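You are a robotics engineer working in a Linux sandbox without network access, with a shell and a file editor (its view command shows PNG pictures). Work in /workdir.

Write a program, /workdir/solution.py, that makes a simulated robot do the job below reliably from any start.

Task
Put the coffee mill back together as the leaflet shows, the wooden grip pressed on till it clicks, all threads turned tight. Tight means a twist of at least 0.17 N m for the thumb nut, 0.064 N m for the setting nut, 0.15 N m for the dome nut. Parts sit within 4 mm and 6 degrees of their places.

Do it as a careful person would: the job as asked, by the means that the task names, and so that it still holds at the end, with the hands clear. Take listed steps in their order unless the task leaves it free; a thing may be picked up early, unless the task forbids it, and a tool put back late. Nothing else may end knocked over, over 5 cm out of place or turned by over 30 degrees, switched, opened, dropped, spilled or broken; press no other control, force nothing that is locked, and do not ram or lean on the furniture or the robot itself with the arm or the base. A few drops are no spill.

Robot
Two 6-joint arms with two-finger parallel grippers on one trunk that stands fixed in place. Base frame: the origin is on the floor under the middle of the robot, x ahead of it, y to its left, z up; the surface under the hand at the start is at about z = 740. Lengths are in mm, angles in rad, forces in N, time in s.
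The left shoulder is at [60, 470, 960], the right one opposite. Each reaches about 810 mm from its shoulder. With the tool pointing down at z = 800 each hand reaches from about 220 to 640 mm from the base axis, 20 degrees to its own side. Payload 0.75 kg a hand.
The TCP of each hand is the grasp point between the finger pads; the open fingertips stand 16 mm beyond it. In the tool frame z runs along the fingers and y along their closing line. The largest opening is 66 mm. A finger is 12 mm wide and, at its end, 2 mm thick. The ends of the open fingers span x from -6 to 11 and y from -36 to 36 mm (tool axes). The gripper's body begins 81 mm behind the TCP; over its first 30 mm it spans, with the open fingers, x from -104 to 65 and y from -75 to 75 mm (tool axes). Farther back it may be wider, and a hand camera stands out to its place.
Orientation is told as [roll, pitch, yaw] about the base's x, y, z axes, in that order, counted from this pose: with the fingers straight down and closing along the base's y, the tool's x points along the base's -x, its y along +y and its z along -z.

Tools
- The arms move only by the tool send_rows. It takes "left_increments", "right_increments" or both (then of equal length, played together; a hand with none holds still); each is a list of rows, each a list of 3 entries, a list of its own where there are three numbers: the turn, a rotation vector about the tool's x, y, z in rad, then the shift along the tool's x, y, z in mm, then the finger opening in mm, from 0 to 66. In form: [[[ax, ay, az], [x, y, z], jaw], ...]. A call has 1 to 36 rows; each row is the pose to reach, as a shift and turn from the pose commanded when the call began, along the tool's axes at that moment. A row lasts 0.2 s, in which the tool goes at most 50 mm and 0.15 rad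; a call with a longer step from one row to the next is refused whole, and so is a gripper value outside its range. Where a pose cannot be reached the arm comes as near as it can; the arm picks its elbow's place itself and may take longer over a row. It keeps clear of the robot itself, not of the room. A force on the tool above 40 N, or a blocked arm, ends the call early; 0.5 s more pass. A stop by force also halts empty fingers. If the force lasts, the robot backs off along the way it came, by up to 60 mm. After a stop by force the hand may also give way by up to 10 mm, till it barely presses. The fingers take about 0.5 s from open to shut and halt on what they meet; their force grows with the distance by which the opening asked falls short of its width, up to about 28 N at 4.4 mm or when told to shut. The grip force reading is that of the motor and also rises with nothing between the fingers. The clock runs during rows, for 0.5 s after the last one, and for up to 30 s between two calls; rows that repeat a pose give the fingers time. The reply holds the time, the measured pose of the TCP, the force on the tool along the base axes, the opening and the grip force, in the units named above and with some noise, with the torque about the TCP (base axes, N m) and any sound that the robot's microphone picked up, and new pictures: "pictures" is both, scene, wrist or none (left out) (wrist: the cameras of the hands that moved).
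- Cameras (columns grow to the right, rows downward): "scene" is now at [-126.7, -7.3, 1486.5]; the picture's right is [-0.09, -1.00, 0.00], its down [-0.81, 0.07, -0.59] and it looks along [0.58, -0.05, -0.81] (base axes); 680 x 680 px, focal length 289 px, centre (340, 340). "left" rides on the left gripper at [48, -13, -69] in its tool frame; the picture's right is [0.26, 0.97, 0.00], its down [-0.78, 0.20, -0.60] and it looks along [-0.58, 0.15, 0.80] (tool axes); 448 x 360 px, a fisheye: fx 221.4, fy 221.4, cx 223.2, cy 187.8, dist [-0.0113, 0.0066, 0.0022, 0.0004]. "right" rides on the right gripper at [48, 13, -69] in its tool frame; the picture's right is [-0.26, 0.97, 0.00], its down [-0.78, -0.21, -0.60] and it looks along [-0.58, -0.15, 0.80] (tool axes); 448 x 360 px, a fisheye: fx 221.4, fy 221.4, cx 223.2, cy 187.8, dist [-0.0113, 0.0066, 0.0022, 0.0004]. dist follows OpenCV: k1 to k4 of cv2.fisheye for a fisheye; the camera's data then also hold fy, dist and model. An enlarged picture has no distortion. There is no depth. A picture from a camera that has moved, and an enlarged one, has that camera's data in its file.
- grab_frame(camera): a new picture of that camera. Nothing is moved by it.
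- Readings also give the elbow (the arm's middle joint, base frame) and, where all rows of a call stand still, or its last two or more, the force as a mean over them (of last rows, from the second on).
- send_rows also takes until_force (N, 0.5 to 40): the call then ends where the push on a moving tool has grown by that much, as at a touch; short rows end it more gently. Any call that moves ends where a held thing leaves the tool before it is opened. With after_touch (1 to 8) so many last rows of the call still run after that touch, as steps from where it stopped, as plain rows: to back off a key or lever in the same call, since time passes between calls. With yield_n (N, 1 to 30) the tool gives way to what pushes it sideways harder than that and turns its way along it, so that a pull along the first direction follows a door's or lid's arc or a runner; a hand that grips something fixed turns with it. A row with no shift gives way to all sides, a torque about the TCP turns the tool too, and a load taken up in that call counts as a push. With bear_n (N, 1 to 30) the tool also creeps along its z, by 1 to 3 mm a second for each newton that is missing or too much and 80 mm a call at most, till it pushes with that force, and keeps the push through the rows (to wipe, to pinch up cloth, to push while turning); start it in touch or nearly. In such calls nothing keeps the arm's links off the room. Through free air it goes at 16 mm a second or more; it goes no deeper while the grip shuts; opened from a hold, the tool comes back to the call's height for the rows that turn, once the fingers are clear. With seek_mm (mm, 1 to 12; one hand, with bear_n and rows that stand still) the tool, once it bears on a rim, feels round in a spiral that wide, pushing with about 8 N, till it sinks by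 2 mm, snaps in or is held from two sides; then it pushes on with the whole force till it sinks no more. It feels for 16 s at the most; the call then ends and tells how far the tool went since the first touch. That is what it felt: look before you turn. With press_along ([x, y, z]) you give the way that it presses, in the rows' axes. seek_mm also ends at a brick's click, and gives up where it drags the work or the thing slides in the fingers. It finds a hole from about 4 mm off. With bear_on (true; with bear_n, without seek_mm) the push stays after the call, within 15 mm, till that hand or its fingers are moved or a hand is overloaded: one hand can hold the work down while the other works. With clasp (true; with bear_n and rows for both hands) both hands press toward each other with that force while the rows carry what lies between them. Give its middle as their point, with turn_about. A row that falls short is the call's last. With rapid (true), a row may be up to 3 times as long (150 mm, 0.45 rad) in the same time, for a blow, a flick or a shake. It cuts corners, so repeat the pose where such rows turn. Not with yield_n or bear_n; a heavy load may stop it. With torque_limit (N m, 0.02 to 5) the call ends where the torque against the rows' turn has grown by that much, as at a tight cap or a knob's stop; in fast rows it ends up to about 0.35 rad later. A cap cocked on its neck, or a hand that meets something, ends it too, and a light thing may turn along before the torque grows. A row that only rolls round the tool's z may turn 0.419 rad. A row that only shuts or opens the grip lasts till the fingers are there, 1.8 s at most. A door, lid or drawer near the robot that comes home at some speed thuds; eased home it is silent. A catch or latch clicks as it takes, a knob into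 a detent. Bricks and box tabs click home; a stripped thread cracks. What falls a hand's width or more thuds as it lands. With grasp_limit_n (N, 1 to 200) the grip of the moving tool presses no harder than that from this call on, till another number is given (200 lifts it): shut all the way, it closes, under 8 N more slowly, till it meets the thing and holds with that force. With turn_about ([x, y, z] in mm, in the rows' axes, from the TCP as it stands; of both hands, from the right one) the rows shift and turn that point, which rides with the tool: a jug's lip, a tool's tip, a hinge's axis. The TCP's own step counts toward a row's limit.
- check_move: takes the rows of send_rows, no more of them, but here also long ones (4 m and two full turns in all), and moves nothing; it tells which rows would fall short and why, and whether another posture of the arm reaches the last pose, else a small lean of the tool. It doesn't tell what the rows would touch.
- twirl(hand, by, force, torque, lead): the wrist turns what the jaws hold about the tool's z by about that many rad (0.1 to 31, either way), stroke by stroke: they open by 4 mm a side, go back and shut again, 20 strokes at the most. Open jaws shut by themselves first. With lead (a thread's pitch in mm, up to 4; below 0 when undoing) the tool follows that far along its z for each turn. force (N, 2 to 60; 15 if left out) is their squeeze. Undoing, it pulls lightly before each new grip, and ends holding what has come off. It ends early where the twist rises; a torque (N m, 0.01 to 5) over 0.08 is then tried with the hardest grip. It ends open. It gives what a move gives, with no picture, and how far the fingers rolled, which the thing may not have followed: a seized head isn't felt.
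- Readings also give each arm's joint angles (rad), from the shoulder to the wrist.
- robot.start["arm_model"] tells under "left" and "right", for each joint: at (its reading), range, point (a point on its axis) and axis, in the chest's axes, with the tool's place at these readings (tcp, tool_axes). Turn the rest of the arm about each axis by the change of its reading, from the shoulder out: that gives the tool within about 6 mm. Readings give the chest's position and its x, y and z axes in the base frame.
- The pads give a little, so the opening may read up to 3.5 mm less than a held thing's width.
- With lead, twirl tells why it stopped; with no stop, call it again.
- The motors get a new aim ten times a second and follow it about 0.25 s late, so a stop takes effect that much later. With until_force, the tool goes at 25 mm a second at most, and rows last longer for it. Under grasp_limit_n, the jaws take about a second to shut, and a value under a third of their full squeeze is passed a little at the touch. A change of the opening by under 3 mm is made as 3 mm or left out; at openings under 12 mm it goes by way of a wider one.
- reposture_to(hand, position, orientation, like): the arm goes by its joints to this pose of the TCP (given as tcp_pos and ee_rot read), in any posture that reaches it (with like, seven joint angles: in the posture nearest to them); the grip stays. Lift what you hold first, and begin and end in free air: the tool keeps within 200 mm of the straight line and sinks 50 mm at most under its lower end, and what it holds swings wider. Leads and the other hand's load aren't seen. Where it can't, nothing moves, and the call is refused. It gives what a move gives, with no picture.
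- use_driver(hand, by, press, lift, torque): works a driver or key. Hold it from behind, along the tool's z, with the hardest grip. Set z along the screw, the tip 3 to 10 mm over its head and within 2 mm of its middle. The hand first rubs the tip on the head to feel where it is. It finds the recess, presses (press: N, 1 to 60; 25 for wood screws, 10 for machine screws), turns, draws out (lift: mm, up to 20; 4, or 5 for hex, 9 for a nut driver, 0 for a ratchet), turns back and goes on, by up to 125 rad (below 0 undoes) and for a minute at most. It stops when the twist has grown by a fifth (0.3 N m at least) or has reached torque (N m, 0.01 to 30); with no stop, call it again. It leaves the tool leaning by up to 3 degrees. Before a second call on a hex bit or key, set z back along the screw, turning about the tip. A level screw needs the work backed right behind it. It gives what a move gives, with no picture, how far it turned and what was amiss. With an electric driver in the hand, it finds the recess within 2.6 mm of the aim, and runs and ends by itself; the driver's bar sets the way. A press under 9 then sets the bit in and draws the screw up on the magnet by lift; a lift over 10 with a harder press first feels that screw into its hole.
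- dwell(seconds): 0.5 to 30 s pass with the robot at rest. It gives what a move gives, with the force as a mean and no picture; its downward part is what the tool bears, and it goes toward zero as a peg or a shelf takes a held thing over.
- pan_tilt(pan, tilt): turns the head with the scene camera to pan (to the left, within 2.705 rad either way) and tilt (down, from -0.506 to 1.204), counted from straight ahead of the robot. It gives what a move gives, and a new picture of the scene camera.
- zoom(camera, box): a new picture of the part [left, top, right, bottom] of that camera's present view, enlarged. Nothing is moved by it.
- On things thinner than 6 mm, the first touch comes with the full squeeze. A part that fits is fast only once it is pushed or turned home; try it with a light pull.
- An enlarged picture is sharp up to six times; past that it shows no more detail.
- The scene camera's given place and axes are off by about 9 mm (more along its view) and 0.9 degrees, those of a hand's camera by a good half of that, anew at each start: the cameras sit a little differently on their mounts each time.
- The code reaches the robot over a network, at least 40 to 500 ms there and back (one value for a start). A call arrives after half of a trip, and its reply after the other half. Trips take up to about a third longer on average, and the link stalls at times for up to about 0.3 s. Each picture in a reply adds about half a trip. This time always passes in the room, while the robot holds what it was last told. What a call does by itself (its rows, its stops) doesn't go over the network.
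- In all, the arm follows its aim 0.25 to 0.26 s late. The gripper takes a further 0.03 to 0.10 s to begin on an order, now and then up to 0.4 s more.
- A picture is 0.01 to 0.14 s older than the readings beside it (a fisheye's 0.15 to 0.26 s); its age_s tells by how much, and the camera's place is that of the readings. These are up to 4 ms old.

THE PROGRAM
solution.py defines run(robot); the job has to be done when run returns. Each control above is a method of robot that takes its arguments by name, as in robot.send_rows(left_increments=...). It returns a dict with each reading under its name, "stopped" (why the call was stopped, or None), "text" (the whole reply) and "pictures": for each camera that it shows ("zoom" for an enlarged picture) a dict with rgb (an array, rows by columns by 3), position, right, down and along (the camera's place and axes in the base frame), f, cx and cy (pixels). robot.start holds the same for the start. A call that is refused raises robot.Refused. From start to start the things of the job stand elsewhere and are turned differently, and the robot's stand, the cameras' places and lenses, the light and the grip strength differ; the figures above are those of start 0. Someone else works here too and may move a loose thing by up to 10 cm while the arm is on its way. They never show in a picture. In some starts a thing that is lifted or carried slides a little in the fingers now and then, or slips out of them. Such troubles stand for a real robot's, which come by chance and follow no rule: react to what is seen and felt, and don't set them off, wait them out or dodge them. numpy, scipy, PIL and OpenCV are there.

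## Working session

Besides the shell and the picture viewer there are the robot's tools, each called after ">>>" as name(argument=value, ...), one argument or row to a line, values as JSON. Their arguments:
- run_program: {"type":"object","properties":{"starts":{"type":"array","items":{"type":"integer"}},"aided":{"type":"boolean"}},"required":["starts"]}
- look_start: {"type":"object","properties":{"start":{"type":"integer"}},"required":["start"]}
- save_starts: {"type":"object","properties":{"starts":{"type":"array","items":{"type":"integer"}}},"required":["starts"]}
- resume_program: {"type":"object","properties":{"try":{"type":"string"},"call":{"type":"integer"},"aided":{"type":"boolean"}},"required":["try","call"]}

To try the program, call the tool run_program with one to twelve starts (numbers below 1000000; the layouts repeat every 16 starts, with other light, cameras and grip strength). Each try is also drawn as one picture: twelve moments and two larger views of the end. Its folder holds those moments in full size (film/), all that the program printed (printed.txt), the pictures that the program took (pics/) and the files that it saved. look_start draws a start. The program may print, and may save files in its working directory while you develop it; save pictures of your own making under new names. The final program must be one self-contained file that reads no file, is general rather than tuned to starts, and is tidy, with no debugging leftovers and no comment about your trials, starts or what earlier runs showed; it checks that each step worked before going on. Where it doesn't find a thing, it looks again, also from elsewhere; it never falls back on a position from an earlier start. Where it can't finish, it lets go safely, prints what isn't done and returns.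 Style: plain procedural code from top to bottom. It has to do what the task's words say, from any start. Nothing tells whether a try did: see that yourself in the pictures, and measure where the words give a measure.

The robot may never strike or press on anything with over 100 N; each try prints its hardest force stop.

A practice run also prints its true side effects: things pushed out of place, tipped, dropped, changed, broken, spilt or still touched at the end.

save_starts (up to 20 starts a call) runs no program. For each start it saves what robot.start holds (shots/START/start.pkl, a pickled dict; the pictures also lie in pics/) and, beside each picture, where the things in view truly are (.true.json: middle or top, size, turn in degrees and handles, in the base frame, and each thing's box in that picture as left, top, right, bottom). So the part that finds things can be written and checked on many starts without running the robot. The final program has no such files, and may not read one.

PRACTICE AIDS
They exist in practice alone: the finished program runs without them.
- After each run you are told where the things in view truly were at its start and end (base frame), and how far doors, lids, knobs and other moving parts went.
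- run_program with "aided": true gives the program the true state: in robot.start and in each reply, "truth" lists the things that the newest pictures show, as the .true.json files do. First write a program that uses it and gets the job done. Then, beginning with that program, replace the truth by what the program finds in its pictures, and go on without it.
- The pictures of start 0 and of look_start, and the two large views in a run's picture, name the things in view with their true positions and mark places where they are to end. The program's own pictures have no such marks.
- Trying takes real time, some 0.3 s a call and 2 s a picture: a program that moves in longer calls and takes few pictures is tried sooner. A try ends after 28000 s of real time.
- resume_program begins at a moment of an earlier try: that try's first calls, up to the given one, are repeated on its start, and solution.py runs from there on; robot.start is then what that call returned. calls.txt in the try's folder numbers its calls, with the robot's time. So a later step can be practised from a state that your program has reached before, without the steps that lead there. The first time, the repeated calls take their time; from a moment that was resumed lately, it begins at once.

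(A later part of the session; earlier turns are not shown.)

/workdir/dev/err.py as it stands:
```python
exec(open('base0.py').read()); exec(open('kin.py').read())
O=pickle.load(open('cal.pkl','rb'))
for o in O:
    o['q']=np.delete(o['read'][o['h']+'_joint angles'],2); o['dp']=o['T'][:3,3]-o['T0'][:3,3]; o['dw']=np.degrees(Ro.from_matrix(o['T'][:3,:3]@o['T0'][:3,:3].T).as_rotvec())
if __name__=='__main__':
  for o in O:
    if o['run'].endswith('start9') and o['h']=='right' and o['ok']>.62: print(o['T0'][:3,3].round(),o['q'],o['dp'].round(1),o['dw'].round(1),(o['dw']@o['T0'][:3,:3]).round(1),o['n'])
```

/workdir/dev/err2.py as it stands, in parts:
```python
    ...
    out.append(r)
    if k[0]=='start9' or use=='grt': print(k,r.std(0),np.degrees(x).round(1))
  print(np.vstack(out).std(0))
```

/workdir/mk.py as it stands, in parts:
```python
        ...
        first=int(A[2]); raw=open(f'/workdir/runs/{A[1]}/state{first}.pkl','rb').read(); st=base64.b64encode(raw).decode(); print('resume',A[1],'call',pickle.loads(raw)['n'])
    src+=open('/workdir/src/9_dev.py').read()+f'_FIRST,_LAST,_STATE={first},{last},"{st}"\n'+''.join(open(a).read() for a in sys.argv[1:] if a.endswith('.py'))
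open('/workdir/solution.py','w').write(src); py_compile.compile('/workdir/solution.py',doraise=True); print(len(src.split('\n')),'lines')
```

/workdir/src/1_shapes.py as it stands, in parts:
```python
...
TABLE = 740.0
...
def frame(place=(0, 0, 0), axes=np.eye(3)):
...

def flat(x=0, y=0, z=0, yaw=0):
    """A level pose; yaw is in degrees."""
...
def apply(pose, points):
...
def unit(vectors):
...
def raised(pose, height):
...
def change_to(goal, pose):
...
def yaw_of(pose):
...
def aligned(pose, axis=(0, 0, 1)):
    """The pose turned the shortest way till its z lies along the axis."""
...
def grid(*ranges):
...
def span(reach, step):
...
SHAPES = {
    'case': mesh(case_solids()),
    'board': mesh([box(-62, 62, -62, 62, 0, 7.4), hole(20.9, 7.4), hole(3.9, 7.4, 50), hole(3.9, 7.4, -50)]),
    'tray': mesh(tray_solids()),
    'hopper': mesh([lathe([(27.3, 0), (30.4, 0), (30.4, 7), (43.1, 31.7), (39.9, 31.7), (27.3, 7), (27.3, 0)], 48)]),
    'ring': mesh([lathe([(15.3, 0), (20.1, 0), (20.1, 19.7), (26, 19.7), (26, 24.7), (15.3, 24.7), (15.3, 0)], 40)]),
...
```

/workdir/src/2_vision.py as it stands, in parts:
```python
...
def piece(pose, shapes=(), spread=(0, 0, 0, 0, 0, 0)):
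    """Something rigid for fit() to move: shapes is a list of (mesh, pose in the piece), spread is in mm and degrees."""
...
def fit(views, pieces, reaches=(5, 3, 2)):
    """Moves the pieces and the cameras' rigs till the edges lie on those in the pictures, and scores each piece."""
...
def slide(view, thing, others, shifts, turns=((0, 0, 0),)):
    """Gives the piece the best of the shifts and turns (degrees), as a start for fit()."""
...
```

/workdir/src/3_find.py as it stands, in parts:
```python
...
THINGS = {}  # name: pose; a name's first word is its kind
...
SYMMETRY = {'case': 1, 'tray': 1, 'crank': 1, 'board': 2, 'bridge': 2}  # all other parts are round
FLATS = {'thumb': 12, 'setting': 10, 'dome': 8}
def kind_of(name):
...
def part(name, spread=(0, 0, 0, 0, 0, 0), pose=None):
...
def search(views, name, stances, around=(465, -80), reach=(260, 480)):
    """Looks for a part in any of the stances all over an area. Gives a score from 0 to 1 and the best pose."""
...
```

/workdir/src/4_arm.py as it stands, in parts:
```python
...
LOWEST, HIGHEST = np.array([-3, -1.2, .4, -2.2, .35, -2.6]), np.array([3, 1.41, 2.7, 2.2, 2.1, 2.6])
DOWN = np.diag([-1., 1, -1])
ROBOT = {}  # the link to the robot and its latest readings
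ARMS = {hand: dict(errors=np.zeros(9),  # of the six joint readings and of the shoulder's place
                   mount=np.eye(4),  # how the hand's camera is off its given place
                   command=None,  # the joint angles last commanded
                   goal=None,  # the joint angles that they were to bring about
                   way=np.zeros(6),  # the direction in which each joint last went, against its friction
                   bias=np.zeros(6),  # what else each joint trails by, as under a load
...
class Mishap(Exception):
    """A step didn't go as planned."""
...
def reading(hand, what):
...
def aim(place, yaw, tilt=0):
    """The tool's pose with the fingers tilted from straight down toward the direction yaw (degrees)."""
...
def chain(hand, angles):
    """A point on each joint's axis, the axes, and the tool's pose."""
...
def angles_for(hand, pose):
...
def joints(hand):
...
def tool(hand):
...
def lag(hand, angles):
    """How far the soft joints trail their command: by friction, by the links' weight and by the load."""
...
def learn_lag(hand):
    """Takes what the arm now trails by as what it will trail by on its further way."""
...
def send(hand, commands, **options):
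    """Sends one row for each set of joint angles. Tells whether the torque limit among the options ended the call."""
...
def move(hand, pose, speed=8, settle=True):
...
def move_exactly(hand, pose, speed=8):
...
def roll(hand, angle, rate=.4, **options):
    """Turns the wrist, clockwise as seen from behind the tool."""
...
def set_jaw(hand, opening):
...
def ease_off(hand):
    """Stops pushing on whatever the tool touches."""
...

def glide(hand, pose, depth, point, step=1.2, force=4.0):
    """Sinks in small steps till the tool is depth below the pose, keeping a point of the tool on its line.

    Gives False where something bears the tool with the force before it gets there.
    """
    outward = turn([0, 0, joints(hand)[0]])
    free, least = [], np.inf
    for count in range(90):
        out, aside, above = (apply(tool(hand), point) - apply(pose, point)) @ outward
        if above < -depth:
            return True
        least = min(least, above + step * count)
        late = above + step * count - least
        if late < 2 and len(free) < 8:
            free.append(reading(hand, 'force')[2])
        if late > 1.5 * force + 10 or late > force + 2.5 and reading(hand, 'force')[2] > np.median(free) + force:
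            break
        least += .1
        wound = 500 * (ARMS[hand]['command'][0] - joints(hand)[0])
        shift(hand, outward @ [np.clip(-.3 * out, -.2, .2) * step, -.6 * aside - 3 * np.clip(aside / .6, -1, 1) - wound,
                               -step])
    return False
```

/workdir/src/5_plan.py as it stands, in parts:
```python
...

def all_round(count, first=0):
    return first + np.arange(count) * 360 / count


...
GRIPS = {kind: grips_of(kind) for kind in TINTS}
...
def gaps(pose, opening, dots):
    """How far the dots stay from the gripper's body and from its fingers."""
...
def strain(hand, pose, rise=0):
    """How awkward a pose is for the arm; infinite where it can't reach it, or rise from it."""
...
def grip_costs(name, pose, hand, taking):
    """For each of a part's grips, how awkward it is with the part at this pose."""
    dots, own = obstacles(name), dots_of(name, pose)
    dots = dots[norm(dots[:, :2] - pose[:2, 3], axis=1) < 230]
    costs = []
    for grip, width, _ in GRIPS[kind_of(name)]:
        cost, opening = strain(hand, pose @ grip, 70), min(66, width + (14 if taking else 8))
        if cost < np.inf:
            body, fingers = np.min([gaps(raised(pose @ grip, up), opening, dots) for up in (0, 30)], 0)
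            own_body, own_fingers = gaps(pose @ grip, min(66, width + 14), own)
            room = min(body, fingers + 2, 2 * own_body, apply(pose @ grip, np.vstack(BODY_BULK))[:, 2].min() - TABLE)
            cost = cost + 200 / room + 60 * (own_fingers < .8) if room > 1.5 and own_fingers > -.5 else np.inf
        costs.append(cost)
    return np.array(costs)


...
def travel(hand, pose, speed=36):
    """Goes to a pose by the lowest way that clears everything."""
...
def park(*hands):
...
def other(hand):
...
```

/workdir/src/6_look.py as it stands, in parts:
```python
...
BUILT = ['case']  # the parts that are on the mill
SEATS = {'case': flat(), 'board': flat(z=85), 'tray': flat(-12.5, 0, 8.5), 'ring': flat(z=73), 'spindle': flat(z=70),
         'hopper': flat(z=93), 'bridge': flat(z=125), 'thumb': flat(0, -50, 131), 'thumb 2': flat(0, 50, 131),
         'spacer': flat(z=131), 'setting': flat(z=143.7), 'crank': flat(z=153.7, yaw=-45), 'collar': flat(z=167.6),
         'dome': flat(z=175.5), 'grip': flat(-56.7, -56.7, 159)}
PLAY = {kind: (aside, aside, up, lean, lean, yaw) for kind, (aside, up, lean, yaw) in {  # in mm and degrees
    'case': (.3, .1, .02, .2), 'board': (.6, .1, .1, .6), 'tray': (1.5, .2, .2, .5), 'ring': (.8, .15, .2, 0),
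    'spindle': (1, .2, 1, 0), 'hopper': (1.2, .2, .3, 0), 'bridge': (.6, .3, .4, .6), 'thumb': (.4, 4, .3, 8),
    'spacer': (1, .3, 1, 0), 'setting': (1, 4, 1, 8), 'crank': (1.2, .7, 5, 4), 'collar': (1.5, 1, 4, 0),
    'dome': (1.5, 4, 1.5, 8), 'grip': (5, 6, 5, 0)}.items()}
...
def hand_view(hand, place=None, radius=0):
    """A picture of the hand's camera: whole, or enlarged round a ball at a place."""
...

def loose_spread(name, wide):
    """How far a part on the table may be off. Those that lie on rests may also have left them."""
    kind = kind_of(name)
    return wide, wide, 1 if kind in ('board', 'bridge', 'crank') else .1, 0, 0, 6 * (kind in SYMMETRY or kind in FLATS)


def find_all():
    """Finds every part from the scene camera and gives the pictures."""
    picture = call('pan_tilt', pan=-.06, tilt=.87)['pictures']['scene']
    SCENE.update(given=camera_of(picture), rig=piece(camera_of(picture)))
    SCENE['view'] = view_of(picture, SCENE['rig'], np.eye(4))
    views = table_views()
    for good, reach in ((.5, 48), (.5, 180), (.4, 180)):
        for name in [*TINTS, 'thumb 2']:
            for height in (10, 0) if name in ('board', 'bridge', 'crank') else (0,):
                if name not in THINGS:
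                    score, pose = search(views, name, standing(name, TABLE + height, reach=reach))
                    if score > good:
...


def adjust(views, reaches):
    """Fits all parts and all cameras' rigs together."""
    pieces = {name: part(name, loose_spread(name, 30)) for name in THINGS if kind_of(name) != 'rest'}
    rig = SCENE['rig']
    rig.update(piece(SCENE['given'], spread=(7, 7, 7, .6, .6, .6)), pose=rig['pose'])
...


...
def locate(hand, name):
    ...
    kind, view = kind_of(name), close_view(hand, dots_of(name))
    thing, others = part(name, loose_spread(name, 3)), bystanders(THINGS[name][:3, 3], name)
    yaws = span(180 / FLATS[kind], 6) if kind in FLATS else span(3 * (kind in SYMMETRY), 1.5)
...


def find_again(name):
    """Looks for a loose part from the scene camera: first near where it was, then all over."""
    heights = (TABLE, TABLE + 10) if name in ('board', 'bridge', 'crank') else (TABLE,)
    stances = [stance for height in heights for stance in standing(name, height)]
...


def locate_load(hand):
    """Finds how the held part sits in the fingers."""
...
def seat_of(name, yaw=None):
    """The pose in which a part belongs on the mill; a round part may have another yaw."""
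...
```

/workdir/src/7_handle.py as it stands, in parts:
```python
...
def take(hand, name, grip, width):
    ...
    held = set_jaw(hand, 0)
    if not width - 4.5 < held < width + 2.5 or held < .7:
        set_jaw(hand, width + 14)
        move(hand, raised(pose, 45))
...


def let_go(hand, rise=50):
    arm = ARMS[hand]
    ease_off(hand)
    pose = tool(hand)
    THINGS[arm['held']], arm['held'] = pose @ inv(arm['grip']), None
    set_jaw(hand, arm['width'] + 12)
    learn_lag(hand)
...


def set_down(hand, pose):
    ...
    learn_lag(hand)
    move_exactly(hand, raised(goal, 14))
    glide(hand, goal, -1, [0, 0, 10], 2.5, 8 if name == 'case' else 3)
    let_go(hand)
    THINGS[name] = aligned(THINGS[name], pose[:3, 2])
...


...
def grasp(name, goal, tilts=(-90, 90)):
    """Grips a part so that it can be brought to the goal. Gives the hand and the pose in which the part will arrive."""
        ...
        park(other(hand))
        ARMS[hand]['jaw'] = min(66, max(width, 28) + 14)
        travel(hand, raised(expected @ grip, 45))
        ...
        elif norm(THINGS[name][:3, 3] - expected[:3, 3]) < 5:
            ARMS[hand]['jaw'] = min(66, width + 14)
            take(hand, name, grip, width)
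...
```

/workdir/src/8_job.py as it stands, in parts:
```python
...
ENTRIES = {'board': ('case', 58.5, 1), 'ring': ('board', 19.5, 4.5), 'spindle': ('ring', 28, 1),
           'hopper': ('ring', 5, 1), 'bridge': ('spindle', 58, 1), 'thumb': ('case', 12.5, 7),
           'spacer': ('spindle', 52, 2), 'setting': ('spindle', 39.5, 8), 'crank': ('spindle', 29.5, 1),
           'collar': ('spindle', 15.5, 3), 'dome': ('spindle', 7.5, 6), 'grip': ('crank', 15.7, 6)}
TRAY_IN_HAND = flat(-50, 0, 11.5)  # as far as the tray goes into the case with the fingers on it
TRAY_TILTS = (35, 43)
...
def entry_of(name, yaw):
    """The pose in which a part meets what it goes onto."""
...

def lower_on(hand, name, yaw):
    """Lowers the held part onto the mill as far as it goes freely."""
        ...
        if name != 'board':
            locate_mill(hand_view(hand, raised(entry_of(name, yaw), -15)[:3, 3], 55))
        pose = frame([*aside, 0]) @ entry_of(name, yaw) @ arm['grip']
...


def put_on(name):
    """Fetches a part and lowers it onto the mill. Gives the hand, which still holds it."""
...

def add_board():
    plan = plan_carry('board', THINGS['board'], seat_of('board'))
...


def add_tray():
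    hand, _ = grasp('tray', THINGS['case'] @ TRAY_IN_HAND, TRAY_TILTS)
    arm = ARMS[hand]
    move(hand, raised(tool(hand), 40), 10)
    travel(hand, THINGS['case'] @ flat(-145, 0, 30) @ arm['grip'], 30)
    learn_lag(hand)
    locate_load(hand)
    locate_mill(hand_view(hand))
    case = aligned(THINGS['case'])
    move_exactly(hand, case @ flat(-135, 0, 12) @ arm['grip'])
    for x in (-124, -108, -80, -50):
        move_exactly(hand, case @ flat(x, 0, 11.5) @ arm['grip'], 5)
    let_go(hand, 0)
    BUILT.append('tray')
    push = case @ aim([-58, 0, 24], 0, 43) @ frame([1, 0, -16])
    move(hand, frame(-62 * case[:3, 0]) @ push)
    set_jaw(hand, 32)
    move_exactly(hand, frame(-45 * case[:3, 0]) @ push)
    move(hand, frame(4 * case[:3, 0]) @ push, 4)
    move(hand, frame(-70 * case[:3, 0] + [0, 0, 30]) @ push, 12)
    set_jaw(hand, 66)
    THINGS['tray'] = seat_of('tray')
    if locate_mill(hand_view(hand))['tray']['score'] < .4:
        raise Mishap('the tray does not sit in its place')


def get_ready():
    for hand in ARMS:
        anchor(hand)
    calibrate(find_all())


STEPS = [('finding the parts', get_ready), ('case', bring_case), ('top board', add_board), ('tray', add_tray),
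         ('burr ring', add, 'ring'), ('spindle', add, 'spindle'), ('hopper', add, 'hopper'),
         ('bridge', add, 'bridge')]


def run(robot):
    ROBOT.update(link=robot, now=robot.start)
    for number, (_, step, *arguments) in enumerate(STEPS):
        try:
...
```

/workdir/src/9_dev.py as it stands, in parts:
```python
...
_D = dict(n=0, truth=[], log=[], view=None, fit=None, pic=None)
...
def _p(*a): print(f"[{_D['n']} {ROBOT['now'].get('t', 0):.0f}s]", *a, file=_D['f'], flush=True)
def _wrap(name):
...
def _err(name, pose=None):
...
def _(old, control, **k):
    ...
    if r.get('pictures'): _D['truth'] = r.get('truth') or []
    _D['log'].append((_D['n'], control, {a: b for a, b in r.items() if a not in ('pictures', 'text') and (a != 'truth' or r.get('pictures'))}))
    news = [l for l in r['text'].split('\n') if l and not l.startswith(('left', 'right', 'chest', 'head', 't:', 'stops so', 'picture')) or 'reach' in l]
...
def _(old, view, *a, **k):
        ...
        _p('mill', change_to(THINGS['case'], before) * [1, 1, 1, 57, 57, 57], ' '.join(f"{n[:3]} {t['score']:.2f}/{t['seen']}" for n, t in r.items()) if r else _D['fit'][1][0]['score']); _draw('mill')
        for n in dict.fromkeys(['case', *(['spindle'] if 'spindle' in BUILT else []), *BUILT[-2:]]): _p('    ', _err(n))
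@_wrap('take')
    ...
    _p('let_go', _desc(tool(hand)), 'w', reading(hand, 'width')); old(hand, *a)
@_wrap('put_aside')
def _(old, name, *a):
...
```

View /tmp/a.png

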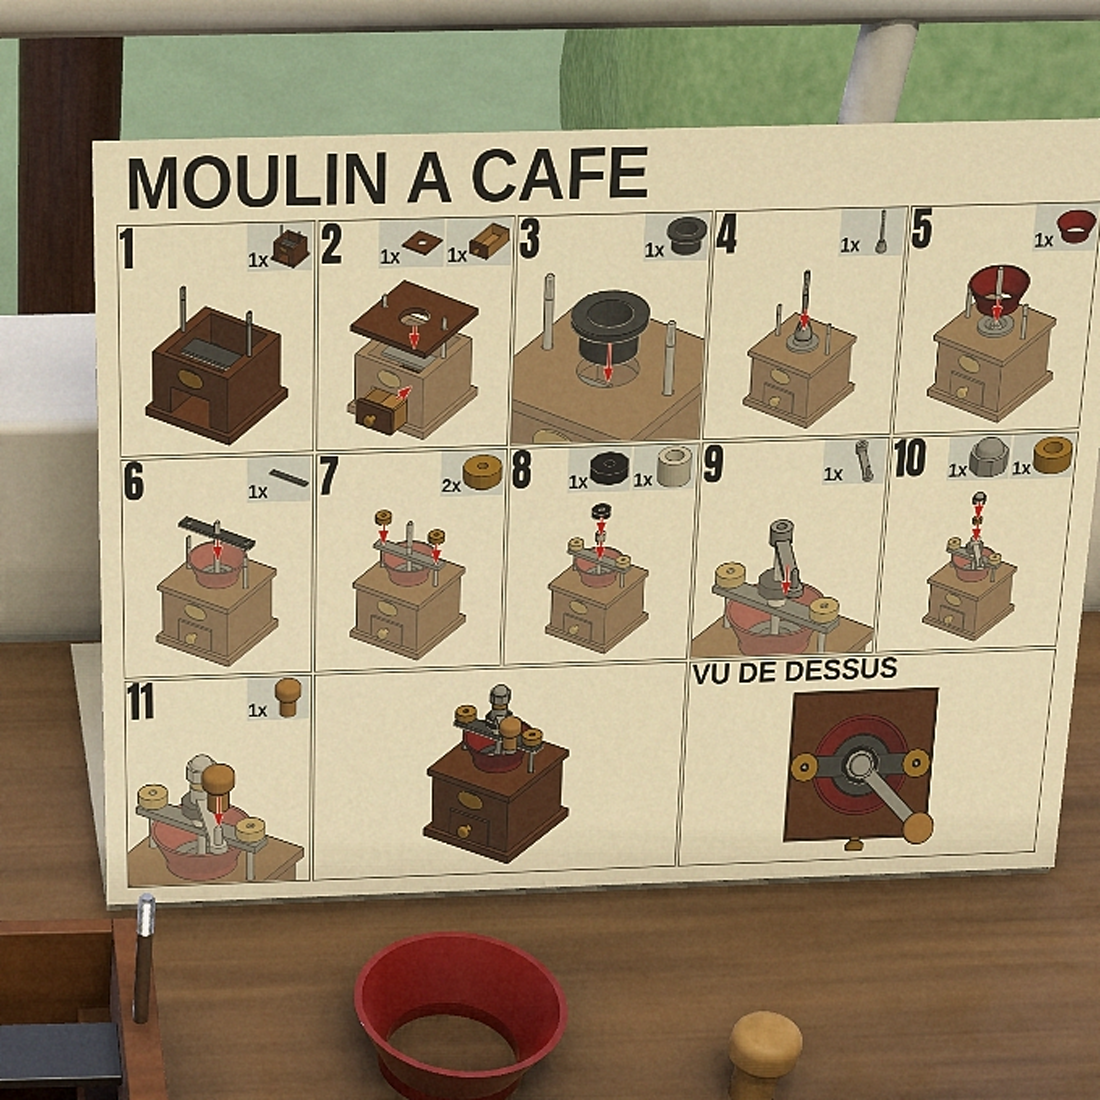

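```bash
cd /workdir/dev; sed -i "s/for use in \[.*/for use in ['','b','gb','grtb','gsrtb','gbk','gbB']:/; s/if k\[0\]=='start9' or use=='grt'/if use=='gb'/; s/r.std(0),np.degrees(x).round(1))/(np.degrees(x)*[1,1,1,1,1,1,17.45,17.45,17.45,17.45,1,1,1]).round(1))/" err2.py; python3 err2.py 2>&1 | tail -34 | cut -c1-150
```

```text
== 
[1.24 1.27 1.04 0.3  0.31 0.19]
== b
[0.88 0.78 0.8  0.25 0.23 0.17]
== gb
('start9', 'right') [-1.   0.2 -1.   3.2 -0.5  1.5 -0.4  3.3  0.3  5.9 -2.4 -2.7  1.2]
('start9', 'left') [-0.   0.  -0.5 -0.1  0.8  2.4  0.3  0.2  8.8 12.5  1.4  0.7 -0.3]
('start0', 'right') [-1.4 -0.3 -0.4  4.7 -2.5  0.8  0.3 -0.3  5.4 10.4 -9.3 -6.1 -1.4]
('start0', 'left') [ 0.5  0.  -0.  -1.2  0.4  1.2  0.2  0.3 -8.7 -6.2  1.6  1.5  2.2]
('start1', 'right') [-0.   0.3  0.4  0.5  0.7 -0.2  0.2 -4.3 -7.3 -3.7  0.2 -1.6  0.5]
('start1', 'left') [ -0.3  -0.1  -3.3  -0.2  -1.7   1.7  -0.3  15.    5.1 -16.8  -3.4   2.1   0.3]
('start2', 'right') [-0.5 -0.2 -0.4  1.2 -1.5  5.1  0.3  0.6 -7.1 -2.9 -6.1 -0.9 -1.4]
('start2', 'left') [-0.4 -0.2  1.   3.1  2.7  0.4  0.7 -5.5 -5.6 -1.8  4.1 -6.  -2.7]
('start3', 'right') [-0.9 -0.   1.   3.1  1.8  0.1  0.6 -7.  -2.4 -1.5  4.8 -3.3  0.9]
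('start3', 'left') [-0.3  0.  -0.2  0.7  1.4  0.  -0.2  0.6 -7.5 -2.5  5.2  1.1 -1.1]
('start4', 'right') [ 0.7  0.3  0.3 -2.6  0.3  1.1 -0.  -1.8 -2.7 -0.2  0.9  2.6  0.8]
('start4', 'left') [-1.5 -0.4  0.8  4.3 -0.9 -4.7  0.7 -3.2  2.8 12.1 -1.  -2.2  0. ]
('start6', 'right') [-0.2 -0.1  0.9  0.5  0.5  1.8  0.2 -4.  -5.7  3.2  2.1 -0.9 -0.1]
('start6', 'left') [ 0.7 -0.7 -2.  -1.9 -2.1  0.6  0.7  8.9 -9.1 -6.9 -7.4  0.4 -2.5]
('start10', 'right') [ -0.5  -0.3  -1.3   1.3   0.5   2.5   0.3   6.1 -11.3  -9.2   0.2   0.9  -1. ]
('start10', 'left') [-0.  -0.4  0.4  0.1 -0.3  3.9  0.5 -0.9 -2.1 -1.1 -0.4  0.1  0.3]
('start13', 'right') [ 1.1  0.2  0.4 -3.  -2.3 -2.1  0.  -1.6 -4.1  2.9 -6.7  1.2  1.2]
('start13', 'left') [ 1.1  0.3 -1.2 -3.4  1.7  0.9 -0.2  2.8 -6.1 -6.9  3.9  3.8  0.5]
[0.87 0.74 0.76 0.22 0.22 0.17]
== grtb
[0.78 0.68 0.72 0.18 0.2  0.16]
== gsrtb
[0.76 0.66 0.71 0.18 0.21 0.16]
== gbk
[0.75 0.66 0.72 0.21 0.22 0.17]
== gbB
[0.84 0.71 0.59 0.19 0.21 0.16]
```

```bash
cd /workdir && python3 - <<'E'
def sub(p,*pairs):
    s=open(p).read()
    for a,b in zip(pairs[::2],pairs[1::2]):
        assert a in s,(p,a); s=s.replace(a,b)
    open(p,'w').write(s)
open('dev/ed.py','w').write('''def sub(p,*pairs):
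    p='/workdir/src/'+p; s=open(p).read()
    for a,b in zip(pairs[::2],pairs[1::2]):
        assert s.count(a)==1,(p,a,s.count(a)); s=s.replace(a,b)
    open(p,'w').write(s)
def fn(p,name,text):
    """replace a top-level function"""
    import re
    p='/workdir/src/'+p; s=open(p).read(); a=s.index('def '+name+'('); m=re.search(r'\\n\\n\\n|\\n\\n?$',s[a:]); b=a+m.start()
    open(p,'w').write(s[:a]+text.strip('\\n')+s[b:] if text.strip() else s[:a]+s[b:].lstrip('\\n'))
''')
exec(open('dev/ed.py').read())
fn('6_look.py','loose_spread','''
def loose_spread(name, aside, up):
    return aside, aside, up, 0, 0, 6 * (kind_of(name) in SYMMETRY or kind_of(name) in FLATS)
''')
sub('6_look.py',"""    pieces = {name: part(name, loose_spread(name, 30)) for name in THINGS if kind_of(name) != 'rest'}
""","""    pieces = {name: part(name, loose_spread(name, 30, 1 if name in ON_RESTS else .1)) for name in THINGS if name in SEATS}
""","loose_spread(name, 3))","loose_spread(name, 3, 2))",
"(10, 0) if name in ('board', 'bridge', 'crank') else","(10, 0) if name in ON_RESTS else",
"if name in ('board', 'bridge', 'crank') else (TABLE,)","if name in ON_RESTS else (TABLE,)",
"SEATS = {","ON_RESTS = 'board', 'bridge', 'crank'\nSEATS = {","flat(-12.5, 0, 8.5)","flat(-12.5, 0, 9.7)",
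"'tray': (1.5, .2, .2, .5)","'tray': (8, .2, .2, 1)")
sub('4_arm.py',"""def glide(""",'''def press(hand, force):
    """Bears straight down on what the tool touches, by straining the soft joints as that force does."""
    arm = ARMS[hand]
    points, axes, pose = chain(hand, joints(hand))
    give = GIVE * (axes * np.cross(pose[:3, 3] - points, [0, 0, -force / 1000])).sum(1)
    arm.update(goal=joints(hand), way=np.zeros(6), bias=np.zeros(6))
    send(hand, np.linspace(arm['command'], arm['goal'] + lag(hand, arm['goal']) + give, 4)[1:])


def glide(''',"DOWN = np","GIVE = np.array([5, 5, 5, 30, 30, 30]) / 1000  # rad for each N m\nDOWN = np")
fn('4_arm.py','ease_off','')
for f in('7_handle.py','8_job.py'):
    s=open('src/'+f).read().replace('ease_off(hand)','press(hand, 0)'); open('src/'+f,'w').write(s)
sub('5_plan.py',"def all_round",'''def opening_for(width):
    return min(66, max(width, 16) + 14)


def all_round''',"""        cost, opening = strain(hand, pose @ grip, 70), min(66, width + (14 if taking else 8))
""","""        cost, opening = strain(hand, pose @ grip, 70), opening_for(width) - (0 if taking else 6)
""","gaps(pose @ grip, min(66, width + 14), own)","gaps(pose @ grip, opening_for(width), own)")
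sub('7_handle.py'," or held < .7:",":","set_jaw(hand, width + 14)","set_jaw(hand, opening_for(width))","min(66, width + 14)","opening_for(width)",
"min(66, max(width, 28) + 14)","opening_for(max(width, 28))","set_jaw(hand, arm['width'] + 12)","set_jaw(hand, opening_for(arm['width']) - 3)",
"""    move_exactly(hand, raised(goal, 14))
    glide(hand, goal, -1, [0, 0, 10], 2.5, 8 if name == 'case' else 3)
""","""    move_exactly(hand, raised(goal, 24))
    move(hand, raised(goal, 10), 6, settle=False)
    glide(hand, goal, 1, [0, 0, 10], 2.5, 8 if name == 'case' else 3)
""")
fn('8_job.py','add_board','')
fn('8_job.py','lower_on','''
def slip_down(hand, pose, depth, point):
    """Lets a threaded part sink along its rod; where it catches on a shoulder, lifts it a little and tries beside."""
    for x, y in BESIDE:
        beside = frame([x, y, 0]) @ pose
        if x or y:
            caught = tool(hand)[2, 3] - pose[2, 3]
            press(hand, 0)
            move(hand, raised(beside, caught + 9), 5)
            move(hand, raised(beside, caught + 5), 5, settle=False)
        if glide(hand, beside, depth, point, 2):
            return True
    return False


def lower_on(hand, name, yaw):
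    """Lowers the held part onto the mill as far as it goes freely."""
    arm, (host, height, last) = ARMS[hand], ENTRIES[kind_of(name)]
    clear = 100 if name == 'hopper' else 30
    for x, y in BESIDE[:1] + BESIDE:
        hover = raised(entry_of(name, yaw), clear) @ arm['grip']
        travel(hand, frame(-(30 if name == 'board' else 16) * unit(hover[:3, 0] * [1, 1, 0])) @ hover, 30)
        learn_lag(hand)
        locate_load(hand)
        locate_mill(hand_view(hand) if name == 'board' else hand_view(hand, raised(entry_of(name, yaw), -15)[:3, 3], 55))
        pose = frame([x, y, 0]) @ entry_of(name, yaw) @ arm['grip']
        point = inv(arm['grip'])[:3, 3]
        move_exactly(hand, raised(pose, clear - 6))
        move(hand, raised(pose, 11), 6, settle=False)
        if glide(hand, pose, min(4, height - last), point, force=3):
            if name == 'bridge':  # on the spindle now, it has yet to meet the studs
                slip_down(hand, pose, 25, point)
                pose[:2, 3] += seat_of(name)[:2, 3] - apply(pose, point)[:2]
            if slip_down(hand, pose, height - last, point):
                return
        press(hand, 0)
        move(hand, raised(pose, clear))
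    raise Mishap(f'the {name} does not go onto the {host}')
''')
fn('8_job.py','add_tray','''
def add_tray():
    hand, _ = grasp('tray', THINGS['case'] @ TRAY_IN_HAND, TRAY_TILTS)
    arm = ARMS[hand]
    move(hand, raised(tool(hand), 40), 10)
    travel(hand, THINGS['case'] @ flat(-145, 0, 30) @ arm['grip'], 30)
    learn_lag(hand)
    locate_load(hand)
    locate_mill(hand_view(hand))
    for x in (-135, -124, -108, -80, -50):
        move_exactly(hand, aligned(THINGS['case']) @ flat(x + 50) @ TRAY_IN_HAND @ arm['grip'], 5)
    let_go(hand, 0)
    BUILT.append('tray')
    THINGS['tray'] = seat_of('tray') @ flat(-37.5)
    move(hand, frame(-45 * THINGS['case'][:3, 0]) @ tool(hand))


def shut_tray():
    """Pushes the tray home by its knob, swaying it so that its front plate finds the slot."""
    hand, knob = 'right', aim([-58.5, 0, 18.5], 0, 43) @ frame([-3, 0, -9])
    for _ in range(5):
        travel(hand, THINGS['case'] @ aim([-112, 0, 85], 0, 15))
        locate_mill(hand_view(hand, apply(THINGS['case'], [-70, 0, 35]), 65), 'tray',
                    np.outer(np.arange(-20, 45, .7), THINGS['case'][:3, 0]))
        start, short = THINGS['tray'] @ knob, -(inv(seat_of('tray')) @ THINGS['tray'])[0, 3]
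        if short < 1.8:
            return
        ARMS[hand]['jaw'] = 32
        move(hand, frame(THINGS['case'][:3, :3] @ [-25, 0, 15]) @ start, 12)
        move_exactly(hand, start, 6)
        set_jaw(hand, 0)
        home = seat_of('tray') @ knob
        ways = [[-min(short, 9), 0, 0]] + [[x, 2.5 * (-1) ** i, 0] for i, x in enumerate(np.linspace(-6, 2, 7))]
        for way in ways + [[3, 0, 0]]:
            move(hand, frame(THINGS['case'][:3, :3] @ way) @ home, 4, settle=False)
        press(hand, 0)
        set_jaw(hand, 60)
        THINGS['tray'] = seat_of('tray')
        move(hand, frame(THINGS['case'][:3, :3] @ [-35, 0, 15]) @ home)
''')
sub('8_job.py',"('top board', add_board), ('tray', add_tray),","('top board', add, 'board'), ('tray', add_tray), ('shutting the tray', shut_tray),",
"TRAY_IN_HAND = flat(-50, 0, 11.5)","BESIDE = [(0, 0), (.9, 0), (-.9, 0), (0, .9), (0, -.9), (1.1, 1.1), (-1.1, -1.1), (1.1, -1.1), (-1.1, 1.1)]\nTRAY_IN_HAND = flat(-50, 0, 12)",
"""('bridge', add, 'bridge')]""","""('bridge', add, 'bridge'), ('first thumb nut', add_nut, 'thumb'), ('second thumb nut', add_nut, 'thumb 2')]""",
"def get_ready",'''def nut_grip(hand, name):
    """The tool's pose upright over a nut, with the fingers on two flats and the wrist wound back as far as it goes."""
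    flats = FLATS[kind_of(name)]
    poses = [aim(apply(THINGS[name], [0, 0, 7]) + [0, 0, 11.5], yaw)
             for yaw in all_round(flats, yaw_of(THINGS[name]) + 180 / flats - 90)]
    return min(poses, key=lambda pose: abs(angles_for(hand, pose)[5] + 2.3))


def locate_nut(hand, name):
    locate_mill(hand_view(hand, THINGS[name][:3, 3], 45), name, grid([0], [0], span(5, .3)))
    return (inv(seat_of(name)) @ THINGS[name])[2, 3]


def grip_nut(hand, name):
    """Grips a nut on the mill anew, for the next stroke. Gives its height above its seat."""
    width = GRIPS[kind_of(name)][0][1]
    if norm(tool(hand)[:3, 3] - nut_grip(hand, name)[:3, 3]) > 8:
        park(other(hand))
        ARMS[hand]['jaw'] = width + 9
        travel(hand, raised(nut_grip(hand, name), 40))
        locate_nut(hand, name)
        move_exactly(hand, raised(nut_grip(hand, name), 20))
        move_exactly(hand, nut_grip(hand, name), 6)
    else:
        press(hand, 0)
        set_jaw(hand, width + 9)
        roll(hand, angles_for(hand, nut_grip(hand, name))[5] - joints(hand)[5])
    height = locate_nut(hand, name)
    if (np.abs(change_to(nut_grip(hand, name), tool(hand))) > [.8, .8, 1.2, .02, .02, .06]).any():
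        move_exactly(hand, nut_grip(hand, name), 8)
    if abs(set_jaw(hand, 0) - width + 1) > 3:
        raise Mishap(f'the fingers did not close on the {name} nut as they should')
    return height


def turn_nut(hand, name, angle, rate=.4, **options):
    before = joints(hand)[5]
    stopped = roll(hand, min(angle, HIGHEST[5] - before), rate, **options)
    THINGS[name] = THINGS[name] @ flat(yaw=np.degrees(before - joints(hand)[5]))
    return stopped


def leave_nut(hand, name):
    press(hand, 0)
    set_jaw(hand, GRIPS[kind_of(name)][0][1] + 9)
    move(hand, raised(tool(hand), 45), 10)


def run_down(hand, name, force):
    """Turns a nut down its thread till it meets its seat."""
    for _ in range(16):
        height = grip_nut(hand, name)
        if height < .5:
            return
        press(hand, force)
        if turn_nut(hand, name, 5.2, torque_limit=.1) and height < 2:
            return
    raise Mishap(f'the {name} nut does not run down its thread')


def add_nut(name):
    hand = put_on(name)
    let_go(hand, 45)
    BUILT.append(name)
    THINGS[name] = raised(seat_of(name, yaw_of(THINGS[name])), 6)
    run_down('left', name, 4)
    leave_nut('left', name)


def get_ready''')
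fn('6_look.py','locate_mill','''
def locate_mill(view, loose=None, shifts=None):
    """Fits the mill to a picture, as a whole and then part by part, and gives the parts' pieces.

    One loose part may be named that can be off by any of the shifts.
    """
    within = {name: inv(THINGS['case']) @ THINGS[name] for name in BUILT}
    mill = piece(flat(*THINGS['case'][:2, 3], TABLE, yaw_of(THINGS['case'])),
                 [(SHAPES[kind_of(name)], pose) for name, pose in within.items() if name != loose], (4, 4, 2, .3, .3, 2))
    hiding = [part(loose)] if loose else []
    slide(view, mill, hiding, grid(span(10, .7), span(10, .7), (-2, 0, 2)), grid([0], [0], span(3, 1.5)))
    fit([view], [mill, *hiding], (5, 3))
    if mill['score'] < .35:
        raise Mishap('the mill is not where it was')
    pieces = {name: part(name, PLAY[kind_of(name)], mill['pose'] @ pose) for name, pose in within.items()}
    THINGS['case'] = mill['pose']
    for name, thing in pieces.items():
        thing['guess'] = seat_of(name, yaw_of(thing['pose']))
    if loose:
        slide(view, pieces[loose], [piece(mill['pose'], mill['shapes'])], shifts)
    fit([view], list(pieces.values()))
    THINGS.update({name: thing['pose'] for name, thing in pieces.items()})
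    return pieces
''')
sub('9_dev.py',"""_D['log'].append((_D['n'], control, {""","""_D['log'].append((_D['n'], control, {'k': list(k)} | {""",
"@_wrap('put_aside')","""@_wrap('send')
def _(old, hand, *a, **k):
    r = old(hand, *a, **k); _D['log'][-1][2].update(hand=hand, cmd=ARMS[hand]['command'].copy(), q=joints(hand)); return r
@_wrap('grip_nut')
def _(old, hand, name, *a):
    r = old(hand, name, *a); _p('grip_nut', f'h={r:.2f}', 'miss', change_to(tool(hand), nut_grip(hand, name)) * [1, 1, 1, 57, 57, 57], 'w', reading(hand, 'width')); return r
@_wrap('turn_nut')
def _(old, hand, name, *a, **k):
    T = tool(hand); r = old(hand, name, *a, **k); _p('turn', r, f'q6 {joints(hand)[5]:.2f}', tool(hand)[:3, 3] - T[:3, 3], 'Mz', reading(hand, 'moment')[2], 'Fz', reading(hand, 'force')[2], 'w', reading(hand, 'width')); return r
@_wrap('put_aside')""",
"""        for n in dict.fromkeys(['case', *(['spindle'] if 'spindle' in BUILT else []), *BUILT[-2:]]): _p('    ', _err(n))""",
"""        for n in dict.fromkeys(['case', *(['spindle'] if 'spindle' in BUILT else []), *BUILT[-1:], *a[:1]]): _p('   .', _err(n))""")
E
./mk.py 10
```

```text
1610 lines
```

>>> run_program(
  starts=[9,0,4,1],
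  aided=true,
)

```text
start 9: the program ran to its end; ended at 217 s after 115 calls; force stops 0; side effects: mill board is still touched; picture: runs/044_start9/film.png
truly, at the start (base frame, mm): mill case middle [648.0, -47.0, 812.0], turned -96.0 degrees; grounds tray middle [482.0, 36.0, 757.0], turned -108.0 degrees; top board middle [643.0, 123.0, 754.0], turned -80.0 degrees; burr ring middle [573.0, -170.0, 752.0], turned -111.0 degrees; burr spindle middle [566.0, -247.0, 797.0], turned -126.0 degrees; red hopper middle [679.0, -197.0, 756.0], turned -91.0 degrees; iron bridge middle [411.0, -118.0, 753.0], turned -78.0 degrees; white spacer middle [441.0, 122.0, 746.0], turned -88.0 degrees; mill crank middle [358.0, -128.0, 761.0], turned -78.0 degrees; brass collar middle [517.0, -272.0, 744.0], turned -97.0 degrees; thumb nut middle [371.0, 39.0, 746.0], turned -59.0 degrees; thumb nut middle [438.0, 173.0, 746.0], turned -93.0 degrees; setting nut middle [540.0, 234.0, 745.0], turned -55.0 degrees; dome nut middle [446.0, -229.0, 749.0], turned -98.0 degrees; wooden grip middle [543.0, -333.0, 759.0], turned -68.0 degrees; red wound bobbin middle [390.0, -810.0, 746.0], turned -90.0 degrees
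truly, at the end (base frame, mm): mill case middle [262.0, 29.0, 812.0], turned 0.0 degrees; grounds tray middle [482.0, 36.0, 757.0], turned -108.0 degrees; top board middle [340.0, 347.0, 1010.0], turned -90.0 degrees; burr ring middle [573.0, -168.0, 752.0], turned -110.0 degrees; burr spindle middle [566.0, -247.0, 797.0], turned -126.0 degrees; red hopper middle [679.0, -197.0, 756.0], turned -91.0 degrees; iron bridge middle [411.0, -118.0, 753.0], turned -78.0 degrees; white spacer middle [441.0, 122.0, 746.0], turned -88.0 degrees; mill crank middle [358.0, -128.0, 761.0], turned -78.0 degrees; brass collar middle [517.0, -272.0, 744.0], turned -97.0 degrees; thumb nut middle [321.0, 195.0, 746.0], turned -89.0 degrees; thumb nut middle [438.0, 173.0, 746.0], turned -93.0 degrees; setting nut middle [540.0, 234.0, 745.0], turned -55.0 degrees; dome nut middle [446.0, -229.0, 749.0], turned -98.0 degrees; wooden grip middle [543.0, -333.0, 759.0], turned -68.0 degrees; blue xylophone bar middle [445.0, 440.0, 745.0], turned -92.0 degrees
114 MISHAP the mill is not where it was
Stopped, as the mill is not where it was. Not done: top board, tray, shutting the tray, burr ring, spindle, hopper, bridge, first thumb nut, second thumb nut
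calls 115 cpu 10 MB 354

start 0: the program ran to its end; ended at 1022 s after 675 calls; force stops 0; side effects: none; picture: runs/044_start0/film.png
truly, at the start (base frame, mm): mill case middle [587.0, -48.0, 812.0], turned -91.0 degrees; grounds tray middle [486.0, 79.0, 757.0], turned -75.0 degrees; top board middle [671.0, 154.0, 754.0], turned -108.0 degrees; burr ring middle [544.0, -182.0, 752.0], turned -63.0 degrees; burr spindle middle [472.0, -231.0, 797.0], turned -118.0 degrees; red hopper middle [645.0, -235.0, 756.0], turned -97.0 degrees; iron bridge middle [391.0, -112.0, 753.0], turned -98.0 degrees; white spacer middle [524.0, 191.0, 746.0], turned -58.0 degrees; mill crank middle [338.0, -104.0, 761.0], turned -98.0 degrees; brass collar middle [510.0, -338.0, 744.0], turned -81.0 degrees; thumb nut middle [385.0, 69.0, 746.0], turned -109.0 degrees; thumb nut middle [412.0, 189.0, 746.0], turned -99.0 degrees; setting nut middle [578.0, 271.0, 745.0], turned -91.0 degrees; dome nut middle [566.0, -308.0, 749.0], turned -69.0 degrees; wooden grip middle [619.0, -355.0, 759.0], turned -96.0 degrees; bridge rest middle [364.0, -108.0, 745.0], turned -98.0 degrees
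truly, at the end (base frame, mm): mill case middle [253.0, 55.0, 812.0], turned -2.0 degrees; grounds tray middle [253.0, 42.0, 767.0], turned -1.0 degrees; top board middle [253.0, 54.0, 829.0], turned 178.0 degrees; burr ring middle [253.0, 54.0, 825.0], turned -93.0 degrees; burr spindle middle [254.0, 54.0, 867.0], turned -75.0 degrees; red hopper middle [253.0, 53.0, 849.0], turned 10.0 degrees; iron bridge middle [253.0, 55.0, 868.0], turned 178.0 degrees; white spacer middle [524.0, 191.0, 746.0], turned -58.0 degrees; mill crank middle [338.0, -104.0, 761.0], turned -98.0 degrees; thumb nut middle [203.0, 57.0, 877.0], turned 28.0 degrees; thumb nut middle [303.0, 54.0, 877.0], turned -83.0 degrees; setting nut middle [578.0, 271.0, 745.0], turned -91.0 degrees; dome nut middle [566.0, -308.0, 749.0], turned -69.0 degrees; wooden grip middle [619.0, -355.0, 759.0], turned -96.0 degrees; blue xylophone bar middle [445.0, 440.0, 745.0], turned -92.0 degrees; red xylophone bar middle [501.0, 440.0, 745.0], turned -87.0 degrees
calls 675 cpu 22 MB 357

start 4: the program ran to its end; ended at 867 s after 606 calls; force stops 0; side effects: mill nut0 is still touched; picture: runs/044_start4/film.png
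truly, at the start (base frame, mm): mill case middle [645.0, -56.0, 812.0], turned -79.0 degrees; grounds tray middle [451.0, 58.0, 757.0], turned -60.0 degrees; top board middle [705.0, 136.0, 754.0], turned -94.0 degrees; burr ring middle [482.0, -67.0, 752.0], turned -74.0 degrees; burr spindle middle [568.0, -271.0, 797.0], turned -84.0 degrees; red hopper middle [657.0, -211.0, 756.0], turned -65.0 degrees; iron bridge middle [448.0, -215.0, 753.0], turned -123.0 degrees; white spacer middle [502.0, 156.0, 746.0], turned -85.0 degrees; mill crank middle [402.0, -185.0, 761.0], turned -123.0 degrees; brass collar middle [465.0, -308.0, 744.0], turned -78.0 degrees; thumb nut middle [545.0, 232.0, 746.0], turned -67.0 degrees; thumb nut middle [446.0, 259.0, 746.0], turned -91.0 degrees; setting nut middle [595.0, 153.0, 745.0], turned -96.0 degrees; dome nut middle [627.0, -378.0, 749.0], turned -73.0 degrees; wooden grip middle [695.0, -347.0, 759.0], turned -81.0 degrees; bridge rest middle [425.0, -201.0, 745.0], turned -123.0 degrees
truly, at the end (base frame, mm): mill case middle [263.0, 0.0, 812.0], turned 2.0 degrees; grounds tray middle [264.0, -13.0, 767.0], turned 2.0 degrees; top board middle [262.0, 0.0, 829.0], turned -178.0 degrees; burr ring middle [261.0, -2.0, 825.0], turned -72.0 degrees; burr spindle middle [261.0, -1.0, 867.0], turned -39.0 degrees; red hopper middle [263.0, -3.0, 849.0], turned -19.0 degrees; iron bridge middle [262.0, -1.0, 868.0], turned -178.0 degrees; white spacer middle [502.0, 156.0, 746.0], turned -85.0 degrees; mill crank middle [403.0, -186.0, 761.0], turned -123.0 degrees; brass collar middle [465.0, -308.0, 744.0], turned -78.0 degrees; thumb nut middle [339.0, 390.0, 1009.0], turned -45.0 degrees; thumb nut middle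 [446.0, 259.0, 746.0], turned -91.0 degrees; setting nut middle [595.0, 153.0, 745.0], turned -96.0 degrees; dome nut middle [627.0, -378.0, 749.0], turned -73.0 degrees; wooden grip middle [695.0, -347.0, 759.0], turned -81.0 degrees; blue xylophone bar middle [445.0, 440.0, 745.0], turned -92.0 degrees
605 MISHAP the thumb does not go onto the case
Stopped, as the thumb does not go onto the case. Not done: first thumb nut, second thumb nut
calls 606 cpu 18 MB 355

start 1: the program ran to its end; ended at 222 s after 106 calls; force stops 0; side effects: none; picture: runs/044_start1/film.png
truly, at the start (base frame, mm): mill case middle [631.0, -57.0, 812.0], turned -97.0 degrees; grounds tray middle [433.0, 22.0, 757.0], turned -96.0 degrees; top board middle [702.0, 142.0, 754.0], turned -65.0 degrees; burr ring middle [531.0, -198.0, 752.0], turned -88.0 degrees; burr spindle middle [490.0, -138.0, 797.0], turned -92.0 degrees; red hopper middle [648.0, -217.0, 756.0], turned -101.0 degrees; iron bridge middle [417.0, -140.0, 753.0], turned -99.0 degrees; white spacer middle [492.0, 95.0, 746.0], turned -60.0 degrees; mill crank middle [364.0, -131.0, 761.0], turned -99.0 degrees; brass collar middle [462.0, -251.0, 744.0], turned -98.0 degrees; thumb nut middle [400.0, 142.0, 746.0], turned -90.0 degrees; thumb nut middle [506.0, 246.0, 746.0], turned -57.0 degrees; setting nut middle [610.0, 271.0, 745.0], turned -105.0 degrees; dome nut middle [552.0, -293.0, 749.0], turned -67.0 degrees; wooden grip middle [643.0, -317.0, 759.0], turned -92.0 degrees; bridge rest middle [391.0, -136.0, 745.0], turned -99.0 degrees
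truly, at the end (base frame, mm): mill case middle [255.0, 1.0, 812.0], turned 1.0 degrees; grounds tray middle [314.0, 222.0, 757.0], turned -30.0 degrees; top board middle [702.0, 142.0, 754.0], turned -65.0 degrees; burr ring middle [531.0, -198.0, 752.0], turned -88.0 degrees; burr spindle middle [490.0, -138.0, 797.0], turned -92.0 degrees; red hopper middle [648.0, -217.0, 756.0], turned -101.0 degrees; iron bridge middle [417.0, -140.0, 753.0], turned -99.0 degrees; white spacer middle [492.0, 95.0, 746.0], turned -60.0 degrees; mill crank middle [364.0, -131.0, 761.0], turned -99.0 degrees; brass collar middle [462.0, -251.0, 744.0], turned -98.0 degrees; thumb nut middle [400.0, 142.0, 746.0], turned -90.0 degrees; thumb nut middle [506.0, 246.0, 746.0], turned -57.0 degrees; setting nut middle [610.0, 271.0, 745.0], turned -105.0 degrees; dome nut middle [552.0, -293.0, 749.0], turned -67.0 degrees; wooden grip middle [643.0, -317.0, 759.0], turned -92.0 degrees; blue xylophone bar middle [445.0, 440.0, 745.0], turned -92.0 degrees
105 MISHAP no hand can bring the board to its place
Stopped, as no hand can bring the board to its place. Not done: top board, tray, shutting the tray, burr ring, spindle, hopper, bridge, first thumb nut, second thumb nut
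calls 106 cpu 33 MB 356
```

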